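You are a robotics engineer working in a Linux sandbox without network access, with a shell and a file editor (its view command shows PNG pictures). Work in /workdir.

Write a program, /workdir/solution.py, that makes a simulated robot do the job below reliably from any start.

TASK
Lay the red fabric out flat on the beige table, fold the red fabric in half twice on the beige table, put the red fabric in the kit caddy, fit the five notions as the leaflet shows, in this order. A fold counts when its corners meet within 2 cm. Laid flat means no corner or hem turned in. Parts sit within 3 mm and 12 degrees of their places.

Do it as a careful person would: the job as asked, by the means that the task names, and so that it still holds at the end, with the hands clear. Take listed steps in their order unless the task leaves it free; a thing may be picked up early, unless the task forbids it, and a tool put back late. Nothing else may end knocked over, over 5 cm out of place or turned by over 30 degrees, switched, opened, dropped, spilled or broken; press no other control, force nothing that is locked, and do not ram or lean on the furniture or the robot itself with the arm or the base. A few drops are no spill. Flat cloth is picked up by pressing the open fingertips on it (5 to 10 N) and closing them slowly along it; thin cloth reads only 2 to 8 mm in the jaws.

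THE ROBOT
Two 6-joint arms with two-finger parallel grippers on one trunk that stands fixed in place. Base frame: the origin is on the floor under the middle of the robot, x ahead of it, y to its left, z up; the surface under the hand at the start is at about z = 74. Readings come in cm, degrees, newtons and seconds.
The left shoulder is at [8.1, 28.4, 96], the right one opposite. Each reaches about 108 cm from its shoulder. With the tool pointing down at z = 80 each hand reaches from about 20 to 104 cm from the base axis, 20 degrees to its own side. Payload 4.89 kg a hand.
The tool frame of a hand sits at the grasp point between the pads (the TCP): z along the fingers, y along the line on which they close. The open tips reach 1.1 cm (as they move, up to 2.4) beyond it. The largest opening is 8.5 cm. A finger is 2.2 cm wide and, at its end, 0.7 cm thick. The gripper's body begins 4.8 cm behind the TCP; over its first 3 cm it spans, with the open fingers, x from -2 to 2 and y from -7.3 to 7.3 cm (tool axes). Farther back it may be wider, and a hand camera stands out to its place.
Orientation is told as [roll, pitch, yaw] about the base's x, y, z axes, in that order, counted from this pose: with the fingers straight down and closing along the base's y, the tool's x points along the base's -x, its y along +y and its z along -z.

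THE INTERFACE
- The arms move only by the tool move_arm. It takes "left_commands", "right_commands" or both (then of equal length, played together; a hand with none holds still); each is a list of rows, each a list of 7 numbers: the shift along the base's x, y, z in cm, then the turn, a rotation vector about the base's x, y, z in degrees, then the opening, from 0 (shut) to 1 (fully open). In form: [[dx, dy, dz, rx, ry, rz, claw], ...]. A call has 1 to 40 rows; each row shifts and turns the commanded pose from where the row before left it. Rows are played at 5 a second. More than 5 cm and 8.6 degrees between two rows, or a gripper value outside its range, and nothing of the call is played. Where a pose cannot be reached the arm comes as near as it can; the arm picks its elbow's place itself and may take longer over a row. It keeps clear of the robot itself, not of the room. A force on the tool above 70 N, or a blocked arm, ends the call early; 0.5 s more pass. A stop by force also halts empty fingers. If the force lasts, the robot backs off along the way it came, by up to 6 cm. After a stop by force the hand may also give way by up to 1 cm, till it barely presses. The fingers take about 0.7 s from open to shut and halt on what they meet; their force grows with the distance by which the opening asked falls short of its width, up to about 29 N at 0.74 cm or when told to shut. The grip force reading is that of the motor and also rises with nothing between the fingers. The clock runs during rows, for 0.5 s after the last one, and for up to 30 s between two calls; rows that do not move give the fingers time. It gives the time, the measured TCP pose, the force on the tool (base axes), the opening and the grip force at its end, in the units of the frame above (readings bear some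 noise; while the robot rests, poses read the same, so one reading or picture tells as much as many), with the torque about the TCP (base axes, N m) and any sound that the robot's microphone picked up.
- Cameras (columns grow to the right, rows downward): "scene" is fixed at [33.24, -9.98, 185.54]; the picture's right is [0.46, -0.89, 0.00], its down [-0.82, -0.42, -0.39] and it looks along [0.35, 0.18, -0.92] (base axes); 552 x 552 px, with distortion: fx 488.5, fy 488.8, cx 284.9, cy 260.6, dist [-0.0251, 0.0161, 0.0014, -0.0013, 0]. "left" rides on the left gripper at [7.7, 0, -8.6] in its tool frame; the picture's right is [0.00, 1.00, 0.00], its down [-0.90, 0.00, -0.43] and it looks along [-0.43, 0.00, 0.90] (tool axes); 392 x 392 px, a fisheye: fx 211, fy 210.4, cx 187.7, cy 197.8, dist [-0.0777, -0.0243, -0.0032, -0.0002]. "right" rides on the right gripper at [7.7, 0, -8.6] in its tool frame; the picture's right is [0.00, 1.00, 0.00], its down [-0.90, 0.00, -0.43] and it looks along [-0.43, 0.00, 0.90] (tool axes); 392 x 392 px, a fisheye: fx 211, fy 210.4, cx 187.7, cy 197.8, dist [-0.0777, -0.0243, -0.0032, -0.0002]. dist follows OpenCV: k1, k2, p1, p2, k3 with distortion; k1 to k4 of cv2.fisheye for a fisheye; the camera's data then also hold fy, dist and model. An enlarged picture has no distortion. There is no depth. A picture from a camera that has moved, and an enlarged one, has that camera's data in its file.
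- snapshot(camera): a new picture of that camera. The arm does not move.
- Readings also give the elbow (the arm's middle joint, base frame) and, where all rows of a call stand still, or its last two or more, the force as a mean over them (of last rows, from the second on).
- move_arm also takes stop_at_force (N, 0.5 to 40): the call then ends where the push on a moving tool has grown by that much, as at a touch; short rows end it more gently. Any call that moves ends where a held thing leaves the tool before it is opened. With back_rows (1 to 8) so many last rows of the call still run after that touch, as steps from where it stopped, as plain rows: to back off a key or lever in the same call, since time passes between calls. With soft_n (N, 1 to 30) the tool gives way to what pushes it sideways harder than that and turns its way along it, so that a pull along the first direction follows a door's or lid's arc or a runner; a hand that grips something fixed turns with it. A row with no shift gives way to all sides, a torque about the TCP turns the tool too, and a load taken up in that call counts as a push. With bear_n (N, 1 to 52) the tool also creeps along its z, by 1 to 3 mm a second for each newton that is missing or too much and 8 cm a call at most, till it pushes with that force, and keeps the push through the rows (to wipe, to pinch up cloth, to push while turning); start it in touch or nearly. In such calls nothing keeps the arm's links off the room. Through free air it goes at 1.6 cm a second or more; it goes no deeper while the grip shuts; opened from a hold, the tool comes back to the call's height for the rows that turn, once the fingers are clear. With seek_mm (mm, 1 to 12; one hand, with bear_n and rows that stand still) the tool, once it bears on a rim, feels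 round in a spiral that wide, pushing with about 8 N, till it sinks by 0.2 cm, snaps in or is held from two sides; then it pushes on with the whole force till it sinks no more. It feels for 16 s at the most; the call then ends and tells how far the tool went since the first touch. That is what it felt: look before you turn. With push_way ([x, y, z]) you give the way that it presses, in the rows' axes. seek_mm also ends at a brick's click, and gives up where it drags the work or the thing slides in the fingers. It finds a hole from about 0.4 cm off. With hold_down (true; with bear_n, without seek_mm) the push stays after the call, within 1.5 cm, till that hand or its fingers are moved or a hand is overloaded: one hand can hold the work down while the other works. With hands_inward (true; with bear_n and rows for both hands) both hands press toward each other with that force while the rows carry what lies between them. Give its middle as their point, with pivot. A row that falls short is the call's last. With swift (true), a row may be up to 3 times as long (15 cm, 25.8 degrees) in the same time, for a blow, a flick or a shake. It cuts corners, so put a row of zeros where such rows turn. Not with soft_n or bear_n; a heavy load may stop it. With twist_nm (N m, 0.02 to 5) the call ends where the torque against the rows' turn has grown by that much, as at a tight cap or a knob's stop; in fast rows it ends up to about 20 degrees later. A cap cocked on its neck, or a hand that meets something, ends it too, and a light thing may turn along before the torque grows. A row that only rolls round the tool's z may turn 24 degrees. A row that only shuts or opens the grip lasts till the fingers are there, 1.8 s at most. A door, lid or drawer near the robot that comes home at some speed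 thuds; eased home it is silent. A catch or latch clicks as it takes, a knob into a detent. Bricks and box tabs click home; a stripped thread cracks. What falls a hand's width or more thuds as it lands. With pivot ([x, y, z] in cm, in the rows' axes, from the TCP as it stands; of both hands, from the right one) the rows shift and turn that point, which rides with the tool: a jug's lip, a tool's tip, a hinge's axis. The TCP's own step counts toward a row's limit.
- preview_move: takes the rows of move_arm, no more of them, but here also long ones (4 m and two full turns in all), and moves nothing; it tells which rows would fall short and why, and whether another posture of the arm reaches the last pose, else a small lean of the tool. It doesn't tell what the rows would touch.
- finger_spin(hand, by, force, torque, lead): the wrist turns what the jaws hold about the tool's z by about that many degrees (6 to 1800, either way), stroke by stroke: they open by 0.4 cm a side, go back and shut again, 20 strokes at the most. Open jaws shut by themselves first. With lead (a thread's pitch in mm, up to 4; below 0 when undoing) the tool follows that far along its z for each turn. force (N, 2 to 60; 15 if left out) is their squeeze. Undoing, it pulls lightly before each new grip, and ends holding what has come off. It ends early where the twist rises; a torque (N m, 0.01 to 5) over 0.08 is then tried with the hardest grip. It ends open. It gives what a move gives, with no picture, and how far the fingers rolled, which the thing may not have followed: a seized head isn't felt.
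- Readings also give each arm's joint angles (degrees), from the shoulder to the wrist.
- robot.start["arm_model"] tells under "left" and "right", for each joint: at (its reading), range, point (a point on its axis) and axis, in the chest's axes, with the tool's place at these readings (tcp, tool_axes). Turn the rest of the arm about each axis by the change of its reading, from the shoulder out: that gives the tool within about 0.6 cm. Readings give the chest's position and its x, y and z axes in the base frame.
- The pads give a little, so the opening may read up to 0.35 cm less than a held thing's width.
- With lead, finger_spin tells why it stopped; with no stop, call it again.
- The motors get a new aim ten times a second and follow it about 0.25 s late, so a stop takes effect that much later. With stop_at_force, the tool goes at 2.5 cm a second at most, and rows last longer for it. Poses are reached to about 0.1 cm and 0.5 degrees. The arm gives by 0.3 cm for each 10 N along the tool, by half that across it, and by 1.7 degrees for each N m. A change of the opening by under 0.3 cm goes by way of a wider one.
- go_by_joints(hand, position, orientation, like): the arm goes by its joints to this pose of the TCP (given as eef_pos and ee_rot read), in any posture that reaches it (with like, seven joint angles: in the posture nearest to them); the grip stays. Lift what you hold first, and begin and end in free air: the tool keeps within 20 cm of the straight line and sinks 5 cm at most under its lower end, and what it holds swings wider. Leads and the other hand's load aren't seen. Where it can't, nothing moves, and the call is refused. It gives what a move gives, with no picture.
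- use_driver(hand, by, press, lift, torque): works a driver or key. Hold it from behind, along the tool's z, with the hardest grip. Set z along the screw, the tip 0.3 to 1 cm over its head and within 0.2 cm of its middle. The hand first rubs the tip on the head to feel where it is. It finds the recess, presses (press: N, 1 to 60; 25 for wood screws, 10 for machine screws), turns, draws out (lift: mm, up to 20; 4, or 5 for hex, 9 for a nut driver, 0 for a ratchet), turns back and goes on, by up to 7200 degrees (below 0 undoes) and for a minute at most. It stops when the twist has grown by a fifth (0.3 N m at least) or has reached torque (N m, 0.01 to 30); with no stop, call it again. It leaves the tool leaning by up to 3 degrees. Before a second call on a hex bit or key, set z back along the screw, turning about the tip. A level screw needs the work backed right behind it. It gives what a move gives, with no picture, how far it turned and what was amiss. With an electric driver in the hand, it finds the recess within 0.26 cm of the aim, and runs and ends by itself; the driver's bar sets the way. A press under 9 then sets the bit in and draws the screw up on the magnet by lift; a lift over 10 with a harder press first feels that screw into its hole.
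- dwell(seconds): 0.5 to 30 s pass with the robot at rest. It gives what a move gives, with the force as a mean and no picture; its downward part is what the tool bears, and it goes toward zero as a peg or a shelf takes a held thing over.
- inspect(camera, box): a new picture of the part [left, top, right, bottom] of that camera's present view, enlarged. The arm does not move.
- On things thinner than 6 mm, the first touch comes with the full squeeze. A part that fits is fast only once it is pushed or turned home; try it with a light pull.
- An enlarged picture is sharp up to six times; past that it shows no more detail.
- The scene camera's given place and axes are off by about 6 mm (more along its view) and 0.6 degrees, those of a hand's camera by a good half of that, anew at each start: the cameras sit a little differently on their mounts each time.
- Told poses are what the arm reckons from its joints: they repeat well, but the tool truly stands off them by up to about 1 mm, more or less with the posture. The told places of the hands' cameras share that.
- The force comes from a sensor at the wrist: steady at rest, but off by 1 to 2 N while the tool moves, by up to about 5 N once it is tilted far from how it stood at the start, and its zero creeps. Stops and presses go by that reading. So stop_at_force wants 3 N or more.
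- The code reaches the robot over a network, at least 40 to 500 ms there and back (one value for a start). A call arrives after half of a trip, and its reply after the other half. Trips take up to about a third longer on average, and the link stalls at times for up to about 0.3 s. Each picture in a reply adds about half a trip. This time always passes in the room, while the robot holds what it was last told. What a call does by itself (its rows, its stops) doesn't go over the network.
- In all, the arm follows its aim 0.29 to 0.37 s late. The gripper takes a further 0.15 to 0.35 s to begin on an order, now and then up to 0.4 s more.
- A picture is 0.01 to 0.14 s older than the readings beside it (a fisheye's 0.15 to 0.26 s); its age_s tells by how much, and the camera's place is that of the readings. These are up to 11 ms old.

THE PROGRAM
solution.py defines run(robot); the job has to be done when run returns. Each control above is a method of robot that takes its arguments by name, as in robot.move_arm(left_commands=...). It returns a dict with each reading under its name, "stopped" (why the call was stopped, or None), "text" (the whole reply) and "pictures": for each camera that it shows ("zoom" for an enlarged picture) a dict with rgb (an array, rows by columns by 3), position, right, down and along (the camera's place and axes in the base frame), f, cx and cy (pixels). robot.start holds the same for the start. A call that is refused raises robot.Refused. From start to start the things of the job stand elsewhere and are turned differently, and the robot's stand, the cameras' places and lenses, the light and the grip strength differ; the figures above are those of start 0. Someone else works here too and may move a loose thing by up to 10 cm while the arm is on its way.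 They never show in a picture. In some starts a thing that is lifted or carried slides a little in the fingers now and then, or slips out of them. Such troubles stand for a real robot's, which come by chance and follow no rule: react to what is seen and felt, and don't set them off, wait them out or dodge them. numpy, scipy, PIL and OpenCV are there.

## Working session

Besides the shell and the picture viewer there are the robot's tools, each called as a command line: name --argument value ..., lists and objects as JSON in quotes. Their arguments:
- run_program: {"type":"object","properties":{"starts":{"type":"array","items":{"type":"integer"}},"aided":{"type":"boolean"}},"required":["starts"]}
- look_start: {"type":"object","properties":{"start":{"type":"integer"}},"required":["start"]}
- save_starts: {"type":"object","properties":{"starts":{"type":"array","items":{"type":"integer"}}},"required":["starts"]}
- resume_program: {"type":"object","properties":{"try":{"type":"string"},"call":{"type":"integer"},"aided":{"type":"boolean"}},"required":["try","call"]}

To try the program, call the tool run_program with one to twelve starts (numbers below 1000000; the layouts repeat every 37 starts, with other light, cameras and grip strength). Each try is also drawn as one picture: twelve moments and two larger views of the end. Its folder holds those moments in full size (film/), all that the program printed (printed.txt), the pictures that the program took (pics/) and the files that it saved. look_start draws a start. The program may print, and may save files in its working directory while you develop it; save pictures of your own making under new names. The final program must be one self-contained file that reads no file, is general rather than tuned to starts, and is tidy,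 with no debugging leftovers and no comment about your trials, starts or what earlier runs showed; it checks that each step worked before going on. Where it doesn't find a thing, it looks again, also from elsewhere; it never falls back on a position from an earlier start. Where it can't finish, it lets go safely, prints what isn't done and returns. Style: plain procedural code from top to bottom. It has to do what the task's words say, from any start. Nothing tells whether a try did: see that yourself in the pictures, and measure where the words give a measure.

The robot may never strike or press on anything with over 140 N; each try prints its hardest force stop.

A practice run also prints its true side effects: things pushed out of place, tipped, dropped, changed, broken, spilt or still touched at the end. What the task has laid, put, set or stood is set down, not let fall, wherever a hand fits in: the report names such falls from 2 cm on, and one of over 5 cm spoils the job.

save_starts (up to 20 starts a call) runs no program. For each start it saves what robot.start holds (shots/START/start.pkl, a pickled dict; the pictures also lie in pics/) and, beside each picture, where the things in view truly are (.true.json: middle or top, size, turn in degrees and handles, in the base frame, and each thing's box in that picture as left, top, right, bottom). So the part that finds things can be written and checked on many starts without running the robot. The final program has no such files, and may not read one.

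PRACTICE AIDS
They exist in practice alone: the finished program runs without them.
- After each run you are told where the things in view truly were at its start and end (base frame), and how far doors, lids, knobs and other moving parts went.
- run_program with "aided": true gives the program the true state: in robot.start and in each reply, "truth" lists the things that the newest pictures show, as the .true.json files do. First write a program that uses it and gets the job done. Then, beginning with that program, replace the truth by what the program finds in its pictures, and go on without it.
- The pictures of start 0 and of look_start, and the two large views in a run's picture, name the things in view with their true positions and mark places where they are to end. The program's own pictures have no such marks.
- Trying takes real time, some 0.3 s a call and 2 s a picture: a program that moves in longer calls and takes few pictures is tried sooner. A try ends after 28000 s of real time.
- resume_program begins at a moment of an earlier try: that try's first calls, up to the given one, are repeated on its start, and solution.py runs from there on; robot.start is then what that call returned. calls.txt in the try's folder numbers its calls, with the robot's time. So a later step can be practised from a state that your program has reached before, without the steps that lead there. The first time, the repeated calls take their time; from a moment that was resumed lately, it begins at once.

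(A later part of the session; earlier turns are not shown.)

View /workdir/v/a.png

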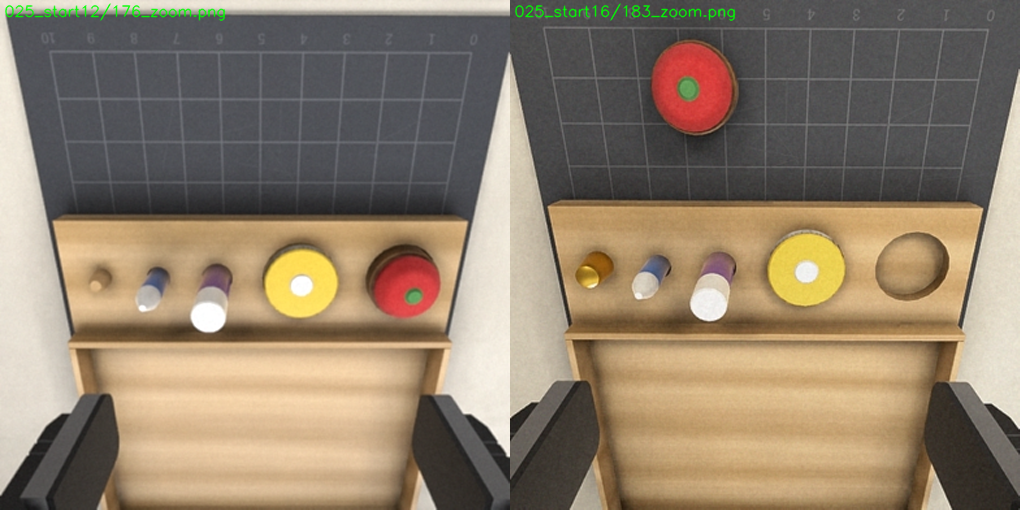

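```bash
cd /workdir && ls && wc -l src/*.py dev/*.py && cat src/a_base.py
```

```text
__pycache__
dev
pics
runs
shots
solution.py
src
start0
v
  257 src/a_base.py
  154 src/b_scene.py
  223 src/c_notions.py
    6 dev/e.py
   41 dev/kin.py
    8 dev/ld.py
  151 dev/lib0.py
   15 dev/mont.py
   13 dev/off.py
   39 dev/shim.py
  907 total
"""Lay the red fabric flat, fold it twice, put it in the kit caddy and fit the five notions.

Lengths are in cm, angles in degrees, places in the robot's base frame.
"""
import re

import cv2
import numpy as np
from scipy import ndimage
from scipy.optimize import least_squares
from scipy.spatial.transform import Rotation

HANDS = ("left", "right")
SIDE = {"left": 1, "right": -1}
TABLE = 74.0
WIDE = 8.5
UP = np.array([0.0, 0.0, 1.0])

# What the program knows so far: the robot, its last readings and the places it has found.
KNOWN = {}


# ---------------------------------------------------------------- geometry

def rpy(roll=0, pitch=0, yaw=0):
    return Rotation.from_euler("xyz", [roll, pitch, yaw], degrees=True)


def heading(angle):
    """Level unit vector (x, y) at that angle from the base's x."""
    return np.array([np.cos(np.radians(angle)), np.sin(np.radians(angle))])


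def angle_of(vector):
    return float(np.degrees(np.arctan2(vector[1], vector[0])))


def wrap(angle, period=360, middle=0):
    return (angle - middle + period / 2) % period - period / 2 + middle


def length(vector):
    return float(np.linalg.norm(vector))


def above(xy, height):
    """The point that high over the table top."""
    return np.array([xy[0], xy[1], TABLE + height])


def lean(toward, tilt, yaw):
    """Tool orientation: turned by yaw, then tilted so that the fingers point toward an angle."""
    return Rotation.from_rotvec([*(tilt * heading(toward - 90)), 0], degrees=True) * rpy(yaw=yaw)


def placed(pose, points):
    """Points given in a thing's own frame, for the thing at pose (x, y, turn)."""
    return rpy(yaw=pose[2]).apply(points) + [pose[0], pose[1], 0]


def tip_reach(gap):
    """How far the fingertips stand beyond the TCP at that opening."""
    return 2.4 - 5.7 * (1 - np.sqrt(1 - (gap / 11.4 - 0.1) ** 2))


# ---------------------------------------------------------------- moving

def position(hand):
    return np.array(KNOWN["readings"][hand + "_eef_pos"], float)


def orientation(hand):
    return rpy(*KNOWN["readings"][hand + "_ee_rot"])


def opening(hand):
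    return KNOWN["readings"][hand + "_opening"]


def tilt_and_yaw(hand, turned):
    """An orientation as a level rotation vector and a yaw that lies within the wrist's range."""
    _, _, z, w = turned.as_quat()
    yaw = wrap(np.degrees(2 * np.arctan2(z, w)), middle=-15 * SIDE[hand])
    return np.array([*(turned * rpy(yaw=-yaw)).as_rotvec(degrees=True)[:2], yaw])


def rows_through(ways, step, turn):
    """Rows from where the hands are through their waypoints, and the pose that each row ends at."""
    now = {hand: (position(hand), orientation(hand), KNOWN["gap"][hand]) for hand in ways}
    rows, poses = {hand: [] for hand in ways}, {hand: [] for hand in ways}
    for index in range(max(map(len, ways.values()))):
        legs, count = {}, 1
        for hand, way in ways.items():
            given = way[index] if index < len(way) else ()
            given = (given if isinstance(given, tuple) else (given,)) + (None,) * 3
            goal = [old if new is None else new for old, new in zip(now[hand], given)]
            first, last = (np.array([*pose[0], *tilt_and_yaw(hand, pose[1])]) for pose in (now[hand], goal))
            legs[hand] = first, last, goal[2]
            change = last - first
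            needed = max(length(change[:3]) / step, (length(change[3:5]) + abs(change[5])) / turn)
            count = max(count, int(np.ceil(needed - 1e-6)))
        for hand, (first, last, gap) in legs.items():
            for between in np.linspace(first, last, count + 1)[1:]:
                turned = Rotation.from_rotvec([*between[3:5], 0], degrees=True) * rpy(yaw=between[5])
                twist = (turned * now[hand][1].inv()).as_rotvec(degrees=True)
                rows[hand].append([*(between[:3] - now[hand][0]), *twist, gap / WIDE])
                now[hand] = (between[:3], turned, gap)
                poses[hand].append(now[hand])
    return rows, poses


def as_commands(rows):
    return {hand + "_commands": np.array(rows[hand][:40], float).tolist() for hand in rows}


def reachable(ways):
    rows, _ = rows_through(ways, step=20, turn=40)
    return "would fall short" not in KNOWN["robot"].preview_move(**as_commands(rows))["text"]


def move(ways, step=4.5, turn=8, rest=0, **options):
    """Move hands together through waypoints: a place, or a tuple (place, orientation, gap).

    What a waypoint leaves out stays as it is. Tells whether a touch that was asked for ended the move.
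    """
    longest = max(map(len, ways.values()))
    ways = {hand: list(way) + [()] * (longest - len(way) + rest) for hand, way in ways.items()}
    while any(ways.values()):
        rows, poses = rows_through(ways, step, turn)
        reply = KNOWN["readings"] = KNOWN["robot"].move_arm(**as_commands(rows), **options)
        cut = re.search(r"stopped in row (\d+)", reply["text"])
        done = int(cut.group(1)) if cut else 40
        for hand in ways:
            KNOWN["gap"][hand] = poses[hand][:done][-1][2]
        if "out of reach" in reply["text"]:
            raise RuntimeError("a pose is out of reach")
        if reply["stopped"] and "left the tool" not in reply["text"]:
            if "stop_at_force" in options:
                return True
            raise RuntimeError("an arm met something")
        ways = {hand: poses[hand][done:] for hand in poses}
    return False


def move_exactly(hand, place, turned, gap=None, step=4.5):
    move({hand: [(place, turned, gap)]}, step, rest=1)
    for _ in range(3):
        askew = np.degrees((turned * orientation(hand).inv()).magnitude())
        if length(position(hand) - place) < 0.07 and askew < 0.4:
            return
        move({hand: [(place, turned)]}, rest=1)


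def outward(hand, place):
    """The angle at which a place lies from that arm's root."""
    return angle_of([place[0] - 6, place[1] - 42 * SIDE[hand]])


def hover(hand, place, turned):
    """Take the open hand to a pose for looking; where that is too far, look from nearer by."""
    toward = outward(hand, place)
    for back in (0, 2, 4, 7, 10, 14):
        ways = {hand: [(place - [*(back * heading(toward)), 0], lean(toward, 2 * back, 0) * turned, WIDE)]}
        if reachable(ways):
            break
    move(ways, rest=2)


# ---------------------------------------------------------------- cameras

def project(picture, points):
    """Pixels (column, row) at which a picture shows these points."""
    x, y, z = np.moveaxis((np.asarray(points, float) - picture["position"]) @ picture["axes"], -1, 0)
    if picture.get("model") == "fisheye":
        radius = np.hypot(x, y) + 1e-9
        off_axis = np.minimum(np.arctan2(radius, z), 1.4)
        scale = off_axis * np.polyval([*picture["dist"][::-1], 1], off_axis ** 2) / radius
    else:
        scale = 1 / np.maximum(z, 1e-3)
    return np.stack([picture["f"] * x * scale + picture["cx"],
                     picture.get("fy", picture["f"]) * y * scale + picture["cy"]], -1)


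def sight(picture, pixel):
    """Direction in which an enlarged picture's pixel looks."""
    way = picture["axes"] @ [pixel[0] - picture["cx"], pixel[1] - picture["cy"], picture["f"]]
    return way / length(way)


def mounted(picture, mount):
    """The picture with its camera's told place corrected by a shift and turn in the camera's axes."""
    told = picture.get("told", picture["position"])
    axes = np.column_stack([picture["right"], picture["down"], picture["along"]])
    turn = Rotation.from_rotvec(mount[3:], degrees=True).as_matrix()
    return dict(picture, told=told, position=told + axes @ mount[:3], axes=axes @ turn)


def note_cameras(start):
    """Remember how each hand's camera sits on its tool, and its colour cast."""
    for hand in HANDS:
        KNOWN["mount"][hand] = np.zeros(6)
        picture = mounted(start["pictures"][hand], np.zeros(6))
        to_tool = orientation(hand).inv().as_matrix()
        KNOWN["lens"][hand] = dict(picture, axes=to_tool @ picture["axes"],
                                   position=to_tool @ (picture["position"] - position(hand)))
        pixels = picture["rgb"].reshape(-1, 3).astype(float)
        top, bottom = pixels.max(1), pixels.min(1)
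        grey = pixels[(top > 60) & (top < 240) & (bottom > 0.7 * top)]
        KNOWN["cast"][hand] = np.median(grey / grey.mean(1, keepdims=True), 0)


def develop(hand, picture):
    balanced = (picture["rgb"] / KNOWN["cast"][hand]).astype(np.float32)
    return dict(mounted(picture, KNOWN["mount"][hand]), colour=balanced)


def snapshot(hand):
    return develop(hand, KNOWN["robot"].snapshot(camera=hand)["pictures"][hand])


def close_up(hand, middle, half):
    """An enlarged picture of the box that reaches by half (x, y, z) to each side of middle."""
    box = middle + np.array(half) * [[x, y, z] for x in (-1, 0, 1) for y in (-1, 0, 1) for z in (-1, 1)]
    lens = KNOWN["lens"][hand]
    pixels = project(lens, orientation(hand).inv().apply(box - position(hand)))
    size = len(lens["rgb"])
    reach = int(np.clip(np.ptp(pixels, axis=0).max() / 2, size / 12, 0.38 * size))
    column, row = np.clip((pixels.min(0) + pixels.max(0)) / 2, reach, size - reach).astype(int).tolist()
    reply = KNOWN["robot"].inspect(camera=hand, box=[column - reach, row - reach, column + reach, row + reach])
    return develop(hand, reply["pictures"]["zoom"])


def in_view(picture, points):
    """Which of the points a picture shows, leaving out the part that the hand's own fingers can hide."""
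    pixels = project(picture, points)
    x, y, z = np.moveaxis((points - picture["position"]) @ picture["axes"], -1, 0)
    framed = np.all((pixels > 1) & (pixels < len(picture["rgb"]) - 2), -1)
    return framed & (y < 0.2 * z) & (np.hypot(x, y) < 1.9 * z)


def sample(picture, values, points):
    """The values of an image that belongs to the picture, at a 2-d array of points in the room."""
    pixels = project(picture, points).astype(np.float32)
    return cv2.remap(values.astype(np.float32), pixels[..., 0], pixels[..., 1], cv2.INTER_LINEAR)


def grid(low, high, height, cell):
    """Points of a level rectangle: rows run along x, columns along y."""
    x, y = np.meshgrid(np.arange(low[0], high[0], cell), np.arange(low[1], high[1], cell), indexing="ij")
    return np.stack([x, y, np.full_like(x, TABLE + height)], -1)


def begin(robot):
    KNOWN.update(robot=robot, readings=robot.start, mount={}, lens={}, cast={}, places={}, fitted=[])
    KNOWN["gap"] = {hand: min(opening(hand), WIDE) for hand in HANDS}
    note_cameras(robot.start)
```

```bash
cd /workdir && cat src/b_scene.py && cat src/c_notions.py
```

```text
# ---------------------------------------------------------------- the table and the caddy

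# The caddy's own frame: origin midway along its row of seats, x toward the tray, y along the row.
STRIP_TOP = 2.2
TRAY_RIM = 3.7
TRAY_FLOOR = 1.1
TRAY_MIDDLE = 14.6
HALF_WIDTH = 13.7

# In the leaflet's order. seat: place along the row; tint: hue, hue range and least saturation of the
# part that gives it away; mark: height of that part; area: how large it shows; grip: height of the tips.
NOTIONS = {
    "tape measure": dict(seat=2.7, radius=2.5, height=2.2, tint=(52, 12, 0.4), mark=2.0, area=(14, 30), grip=1.15),
    "pincushion": dict(seat=9.8, radius=2.4, height=4.1, tint=(125, 40, 0.18), mark=4.0, area=(0.3, 2), grip=1.2),
    "chalk liner": dict(seat=-7.1, radius=0.75, height=6.0, tint=(217, 20, 0.3), mark=2.0, area=(0.8, 9), grip=2.6),
    "glue pen": dict(seat=-3.0, radius=1.0, height=7.2, tint=(272, 28, 0.2), mark=2.3, area=(1.5, 14), grip=3.4),
    "thimble": dict(seat=-11.0, radius=1.0, height=2.3, tint=(45, 10, 0.5), mark=1.0, area=(1.5, 7), grip=0.45),
}
WOOD = (35, 10, 0.2)


def outline(first, last, height):
    """Edge points along a straight outline: place, normal to its right, and 1 to mark an outline."""
    points = np.linspace(above(first, height), above(last, height), int(2 * length(np.subtract(last, first))))
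    normal = [*heading(angle_of(np.subtract(last, first)) - 90), 0]
    return np.hstack([points, np.tile([*normal, 1], (len(points), 1))])


def caddy_edges():
    edges = [outline((-4, 13), (-4, -13), STRIP_TOP),
             outline((-3.5, -HALF_WIDTH), (3, -HALF_WIDTH), STRIP_TOP),
             outline((3, HALF_WIDTH), (-3.5, HALF_WIDTH), STRIP_TOP)]
    for name, notion in NOTIONS.items():
        if name != "thimble" and name not in KNOWN["fitted"]:
            spokes = np.array([[*heading(angle), 0] for angle in range(0, 360, 12)])
            rim = above((0, notion["seat"]), STRIP_TOP) + (notion["radius"] + 0.04) * spokes
            edges.append(np.hstack([rim, -spokes, np.zeros((len(rim), 1))]))
    return np.vstack(edges)


def table_edges():
    return np.vstack([outline((0, 40), (0, 1), 0), outline((1, 0), (35, 0), 0)])


def match_edges(picture, edges, pose, span):
    """Where, within span of each edge point, the picture darkens most steeply."""
    points, normals = placed(pose, edges[:, :3]), rpy(yaw=pose[2]).apply(edges[:, 3:6])
    steps = np.arange(-span - 0.3, span + 0.3, 0.02)
    profiles = sample(picture, picture["colour"].mean(-1), points[:, None] + steps[:, None] * normals[:, None])
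    fall = -ndimage.gaussian_filter1d(profiles, 3 + 3 * span, order=1) * (abs(steps) < span) / 0.02
    offset = steps[fall.argmax(1)]
    side_shows = (edges[:, 6] > 0) & (np.sum((picture["position"] - points) * normals, 1) > 0)
    good = in_view(picture, points) & ~side_shows & (fall.max(1) > 15) & (abs(offset) < span - 0.03)
    found = points + offset[:, None] * normals
    pixels = project(picture, found)
    across = (project(picture, found + 0.1 * np.cross(UP, normals)) - pixels) @ [[0, 1], [-1, 0]]
    across /= np.linalg.norm(across, axis=1, keepdims=True) + 1e-9
    return edges[good, :3], pixels[good], across[good]


def fit_edges(pictures, edges, pose, mount, spans, calibrate=False):
    """Refine a thing's pose, and on request the camera's mount, till its edges lie on those seen.

    Gives the pose, the mount and the share of edge points in view that fit.
    """
    def misses(guess, matches):
        seen = [np.sum((project(mounted(picture, guess[3:]), placed(guess, points)) - pixels) * across, 1)
                for picture, (points, pixels, across) in zip(pictures, matches) if len(points)]
        return np.concatenate([*seen, guess[:3] - pose, (guess[3:] - mount) * (1 if calibrate else 1000)])

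    guess = np.array([*pose, *mount], float)
    for span in spans:
        matches = [match_edges(mounted(picture, guess[3:]), edges, guess, span) for picture in pictures]
        guess = least_squares(misses, guess, args=(matches,), loss="cauchy", f_scale=2 * span).x
    shown = sum(in_view(picture, placed(guess, edges[:, :3])).sum() for picture in pictures)
    return guess[:3], guess[3:], np.sum(abs(misses(guess, matches)[:-9]) < 1) / max(shown, 50)


def tinted(colour, tint):
    """Which pixels have that tint."""
    hue, saturation, value = cv2.split(cv2.cvtColor(cv2.GaussianBlur(colour, (0, 0), 1), cv2.COLOR_RGB2HSV))
    return (abs(wrap(hue - tint[0])) < tint[1]) & (saturation > tint[2]) & (saturation * value > 10)


def largest_patch(mask):
    labels, count = ndimage.label(mask)
    return labels == 1 + np.argmax(np.bincount(labels.ravel())[1:]) if count else mask


def spot_caddy(picture):
    """The caddy's rough pose from the largest patch of wood, or None."""
    points = grid((30, -30), (125, 95), STRIP_TOP + 0.5, 0.25)
    wood = ndimage.binary_fill_holes(tinted(sample(picture, picture["colour"], points), WOOD))
    patch = points[largest_patch(ndimage.binary_opening(wood, np.ones((17, 17))))]
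    if len(patch) < 300 / 0.25 ** 2:
        return None
    turn = wrap(cv2.minAreaRect(patch[:, :2].astype(np.float32))[2], 90)
    low, high = np.percentile(rpy(yaw=-turn).apply(patch), (2, 98), axis=0)
    if abs(high[1] - low[1] - 1.92 * HALF_WIDTH) > 2.5:
        return None
    return np.array([*rpy(yaw=turn).apply([low[0] + 3.5, (low[1] + high[1]) / 2, 0])[:2], turn])


def find_caddy(calibrate=False):
    """Find the caddy with the left camera; on request, look from more sides to learn the camera's mount."""
    views = [(0, -4, 12, 90), (0, 11, 12, 90)]
    if calibrate:
        views += [(2, 10, 22, 90), (7, 0, 22, 0), (2, -8, 22, -90), (0, -11, 12, -90), (0, 4, 12, -90)]
    for lookout in ((66, 32), (78, 30), (58, 45), (62, 15)):
        hover("left", above(lookout, 30), rpy())
        pose = spot_caddy(snapshot("left"))
        if pose is None:
            continue
        pictures = []
        for x, y, height, yaw in views:
            hover("left", placed(pose, above((x, y), height)), rpy(yaw=pose[2] + yaw))
            middle, half = ((0, 6.5 * np.sign(y)), 7.5) if height < 15 else ((0, 0), 12)
            pictures.append(close_up("left", placed(pose, above(middle, STRIP_TOP)), (4, half, 0)))
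        pose, mount, share = fit_edges(pictures, caddy_edges(), pose, KNOWN["mount"]["left"],
                                       (1.4, 1.0, 0.6, 0.3, 0.2), calibrate)
        if share > 0.55:
            KNOWN["caddy"], KNOWN["mount"]["left"] = pose, mount
            return
    raise RuntimeError("the caddy wasn't found")


def spot_table_corner(picture):
    """Rough place of the table's front right corner: where the picture first turns bright for good."""
    points = grid(picture["position"][:2] - (40, 45), picture["position"][:2] + (25, 15), 0, 0.25)
    light = np.log(sample(picture, picture["colour"][..., 0], points) + 10)
    corner = []
    for axis in (0, 1):
        rise = ndimage.gaussian_filter1d(light, 1.5, axis, order=1) * in_view(picture, points)
        corner.append(points[0, 0, axis] + 0.25 * np.argmax(np.clip(rise, -0.05, 0.05).sum(1 - axis)))
    return np.array([*corner, 0])


def find_table():
    """Find the table's front and right edges, and learn the right camera's mount from them."""
    views = [((18, 12), 24, 0), ((12, 18), 22, 80), ((8, 14), 12, 80), ((8, 2), 22, -90), ((2, 4), 12, -150)]
    for lookout in ((70, -30), (80, -20), (58, -45)):
        hover("right", above(lookout, 30), rpy())
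        pose = spot_table_corner(snapshot("right"))
        pictures = []
        for offset, height, yaw in views:
            hover("right", above(pose[:2] + offset, height), rpy(yaw=yaw))
            pictures.append(snapshot("right"))
        pose, mount, share = fit_edges(pictures, table_edges(), pose, np.zeros(6), (2, 1.2, 0.6, 0.3), True)
        if share > 0.7:
            KNOWN["table"], KNOWN["mount"]["right"] = pose[:2], mount
            return
    raise RuntimeError("the table's corner wasn't found")


# ---------------------------------------------------------------- finding the notions

def hidden_by_others(picture, name):
    """The pixels that show the caddy, or the tape measure, whose yellow is much like brass."""
    box = [above((x, y), z) for x in (-4.1, 25.1) for y in (-13.8, 13.8) for z in (0.3, STRIP_TOP)]
    rim = [above((x, y), TRAY_RIM) for x in (4, 25.1) for y in (-13.8, 13.8)]
    shapes = [placed(KNOWN["caddy"], box + rim)]
    if "tape measure" in KNOWN["places"]:
        middle = KNOWN["places"]["tape measure"]
        shapes.append([above(middle + 2.9 * heading(angle), z) for angle in range(0, 360, 30) for z in (0, 2.4)])
    hidden = np.zeros(picture["rgb"].shape[:2], np.uint8)
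    for shape in shapes if name == "thimble" else ():
        cv2.fillConvexPoly(hidden, cv2.convexHull(project(picture, shape).clip(-9999, 9999).astype(np.int32)), 1)
    return hidden


def tint_map(picture, name, points):
    shown = tinted(sample(picture, picture["colour"], points), NOTIONS[name]["tint"])
    return shown & (sample(picture, hidden_by_others(picture, name), points) < 0.5)


def survey_notions(shift=0):
    """Rough places of the loose notions: where most views agree on each one's tint."""
    caddy = KNOWN["caddy"][:2]
    pictures = []
    for offset in ((-2, -25), (10, -18), (-2, -6), (-2, 8), (12, 20), (-2, 28)):
        hover("left", above(caddy + offset + (shift, 0), 18), rpy())
        pictures.append(snapshot("left"))
    for name, notion in NOTIONS.items():
        if name in KNOWN["fitted"]:
            continue
        votes = 0
        for height in (notion["mark"], notion["mark"] / 2 + 0.5):
            points = grid((KNOWN["table"][0], caddy[1] - 60), caddy + (26, 50), height, 0.2)
            votes += sum(tint_map(picture, name, points) & in_view(picture, points) for picture in pictures)
        votes = ndimage.gaussian_filter(votes.astype(float), np.sqrt(notion["area"][1]))
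        if votes.max() > 0.8:
            KNOWN["places"][name] = points.reshape(-1, 3)[votes.argmax(), :2]


def tinted_outline(picture, name, near):
    """Outline, on the plane of its mark, of the patch that has the notion's tint and size; or None."""
    points = grid(near - 14, near + 14, NOTIONS[name]["mark"], 0.05)
    shown = tint_map(picture, name, points) & (points[..., 0] > KNOWN["table"][0] - 2)
    shown = cv2.morphologyEx(shown.astype(np.uint8), cv2.MORPH_OPEN, np.ones((3, 3)))
    shown = cv2.morphologyEx(shown, cv2.MORPH_CLOSE, np.ones((9, 9)))
    contours, _ = cv2.findContours(shown, cv2.RETR_EXTERNAL, cv2.CHAIN_APPROX_SIMPLE)
    hulls = [(points[0, 0, :2] + 0.05 * cv2.convexHull(contour)[:, 0, ::-1]).astype(np.float32)
             for contour in contours]
    least, most = NOTIONS[name]["area"]
    hulls = [hull for hull in hulls if least < cv2.contourArea(hull) < most]
    return min(hulls, key=lambda hull: length(middle_of(hull) - near), default=None)


def middle_of(polygon):
    moments = cv2.moments(polygon)
    return np.array([moments["m10"], moments["m01"]]) / moments["m00"]


def sight_notion(name):
    """Look at a notion from two sides. Gives the middle of its tinted part, a picture and its outline."""
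    near, rays = KNOWN["places"][name], []
    for side in (-6, 6):
        hover("left", above(near + (0, side), 11), rpy())
        picture = close_up("left", above(near, 2.5), (4, 4, 3))
        hull = tinted_outline(picture, name, near)
        if hull is None or length(middle_of(hull) - near) > 2:
            hull = tinted_outline(snapshot("left"), name, near)
            if hull is None:
                del KNOWN["places"][name]
            else:
                KNOWN["places"][name] = middle_of(hull)
            return None
        way = above(middle_of(hull), NOTIONS[name]["mark"]) - picture["position"]
        rays.append((np.eye(3) - np.outer(way, way) / (way @ way), picture["position"]))
    middle = np.linalg.solve(sum(across for across, _ in rays), sum(across @ eye for across, eye in rays))
    KNOWN["places"][name] = middle[:2]
    return middle, picture, hull


def find_notion(name):
    for attempt in range(6):
        if name not in KNOWN["places"]:
            survey_notions(shift=2 * attempt)
        sighting = name in KNOWN["places"] and sight_notion(name)
        if sighting:
            return sighting
    raise RuntimeError(f"the {name} wasn't found")


def on_mat(picture, place, radius):
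    """How much of the ground around a place is the dark mat, from 0 to 1."""
    ring = np.array([[above(place + radius * heading(angle), 0.3) for angle in range(0, 360, 10)]])
    colour = sample(picture, picture["colour"], ring)[0]
    ground = colour[colour.min(1) > 0.72 * colour.max(1)]
    return np.mean((ground[:, 2] > 1.06 * ground[:, 0]) & (ground.max(1) < 120)) if len(ground) else 0.5


# ---------------------------------------------------------------- handling the notions

def obstacles(name):
    """Rows of x, y, radius and height for all that stands near the notions, but for this one."""
    found = [[*place, NOTIONS[other]["radius"], NOTIONS[other]["height"] + (1.2 if other in KNOWN["fitted"] else 0.3)]
             for other, place in KNOWN["places"].items() if other != name]
    for x in np.arange(-3, 24.1, 1.5):
        for y in np.linspace(1 - HALF_WIDTH, HALF_WIDTH - 1, 18):
            found.append([*placed(KNOWN["caddy"], [x, y, 0])[:2], 1.1, STRIP_TOP if x < 4 else TRAY_RIM])
    found.append([*seat_of("thimble"), 0.8, TRAY_RIM])
    return np.array(found)


def seat_of(name):
    return placed(KNOWN["caddy"], [0, NOTIONS[name]["seat"], 0])[:2]


def finger_room(things, place, tip, yaw, gap, slant=0.0):
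    """Least distance from the things to the fingers, whose upper ends lean by slant toward yaw."""
    along, across = (things[:, :2] - place) @ heading(yaw), (things[:, :2] - place) @ heading(yaw + 90)
    rise = things[:, 3] + 0.3 - tip
    half_width = np.where(rise > 3.5, 1.9, 1.15)
    outer = gap / 2 + 0.8 + 0.17 * rise + 0.7 * np.maximum(rise - 3.7, 0)
    beside = np.maximum(np.maximum(-along, along - slant * rise) - half_width, 0)
    room = np.hypot(beside, np.maximum(abs(across) - outer, 0)) - things[:, 2]
    return np.min(room[rise > 0], initial=9)


def grip_notion(name, place, turned, gap):
    """Come down over a notion and close on it. Tells whether the jaws hold something of its width."""
    move({"left": [(above(place, 11), turned, gap), place + 2.5 * UP]}, rest=1)
    if move({"left": [place + 0.3 * UP]}, step=0.5, stop_at_force=5):
        move({"left": [above(place, 11)]})
        return False
    move_exactly("left", place, turned)
    move({"left": [(None, None, gap - 0.6), (None, None, gap - 1.2), (None, None, 0)]}, rest=2)
    if holds(name):
        return True
    let_go(gap)
    return False


def holds(name):
    return -0.8 < opening("left") - 2 * NOTIONS[name]["radius"] < 0.25


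def let_go(gap):
    move({"left": [(None, None, gap)]}, rest=2)
    move({"left": [position("left") + 3 * UP]}, step=0.8)
    move({"left": [above(position("left"), 12)]})


def pick_notion(name, place, ground):
    """Pick a standing notion up, closing from where there is most room. Gives the TCP's height over its foot."""
    notion, things = NOTIONS[name], obstacles(name)
    gap, tip = 2 * notion["radius"] + 1.2, ground + notion["grip"]
    yaw = max(range(-45, 135, 15),
              key=lambda yaw: min(finger_room(things, place, tip, yaw, gap), 0.8) - abs(yaw - 90) / 1000)
    hang = notion["grip"] + tip_reach(2 * notion["radius"])
    return hang if grip_notion(name, above(place, ground + hang), rpy(yaw=yaw), gap) else None


def carry(name, hang, goal, height, turned):
    """Carry the held notion till its foot is that high over goal, keeping it as low as the way allows."""
    things, start = obstacles(name), position("left")[:2]
    margin = things[:, 2] + NOTIONS[name]["radius"] + 1 + 0.35 * things[:, 3]

    def route(via):
        stops = np.vstack([np.linspace(first, last, int(length(last - first) / 1.5) + 2)
                           for first, last in ((start, via), (via, goal))])
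        close = np.linalg.norm(stops[:, None] - things[:, :2], axis=2) < margin
        return np.column_stack([stops, np.max(close * things[:, 3], axis=1) + 0.8])

    vias = [(start + goal) / 2 + (x, y) for x in range(-12, 13, 4) for y in range(-12, 13, 6)]
    best = min((route(via) for via in vias if KNOWN["table"][0] + 3 < via[0] < KNOWN["caddy"][0] + 9),
               key=lambda stops: np.sum(1 + np.maximum(stops[:, 2] - 3, 0) ** 2))
    way = [(above(stop, stop[2] + hang), turned) for stop in best]
    move({"left": [way[0][0], *way, above(goal, height + hang)]}, step=2, rest=1)
    return holds(name)


def free_spot(name):
    """The nearest level place for a notion that is out of the fabric's way and clear of all else."""
    things, front, middle = obstacles(name), KNOWN["table"][0], KNOWN["mat"]
    spots = [np.array([front + x, middle + y]) for x in (5, 7, 9) for y in range(-10, 12, 2)]
    spots += [np.array([front + x, middle + y]) for x in range(6, 30, 4) for y in range(20, 42, 4)]
    wanted = NOTIONS[name]["radius"] + np.where(things[:, 2] == 1.1, 1.8, 3)
    roomy = [spot for spot in spots if np.all(np.linalg.norm(things[:, :2] - spot, axis=1) - things[:, 2] > wanted)]
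    return min(roomy, key=lambda spot: length(spot - position("left")[:2]))


def set_aside(name, hang, turned):
    """Set the held notion down on a free spot."""
    spot = free_spot(name)
    if carry(name, hang, spot, 0.8, turned):
        move({"left": [above(spot, hang - 0.6)]}, step=0.15, stop_at_force=3)
    KNOWN["places"][name] = position("left")[:2]
    let_go(2 * NOTIONS[name]["radius"] + 1.2)


def insert(name, hang):
    """Put the held notion into its seat and push it home. Tells whether it went all the way."""
    entry, floor = (TRAY_RIM, STRIP_TOP) if name == "thimble" else (STRIP_TOP, 1.2)
    turned = rpy(yaw=KNOWN["caddy"][2] + 90)
    if not carry(name, hang, seat_of(name), entry + 0.8, turned):
        return False
    move_exactly("left", above(seat_of(name), entry + 0.4 + hang), turned)
    move({"left": [above(position("left"), floor - 1 + hang)]}, step=0.15, stop_at_force=8)
    log('INSERT',name,position('left')[2]-TABLE-hang)
    return True


def fit_notion(name):
    middle, picture, hull = find_notion(name)
    ground = 0.3 * on_mat(picture, middle[:2], NOTIONS[name]["radius"] + 0.5)
    log('FOUND',name,middle-[*true(name)['centre'][:2],74],cv2.contourArea(hull),float(ground),true(name)['foot_top_z'])
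    hang = pick_notion(name, middle[:2], ground)
    if hang is None: return
    insert(name, hang)
    let_go(2 * NOTIONS[name]["radius"] + 0.6)
    KNOWN["places"][name] = seat_of(name)
    KNOWN["fitted"].append(name)
    snapshot('left'); t=true(name); log('FITTED',name,np.array(t['centre'])-[*true('kit caddy')['centre'][:2],74]-[-10.5,NOTIONS[name]['seat'],0],t['foot_top_z'],t['tilt'],true('kit caddy')['centre'],true('kit caddy')['yaw'])
```

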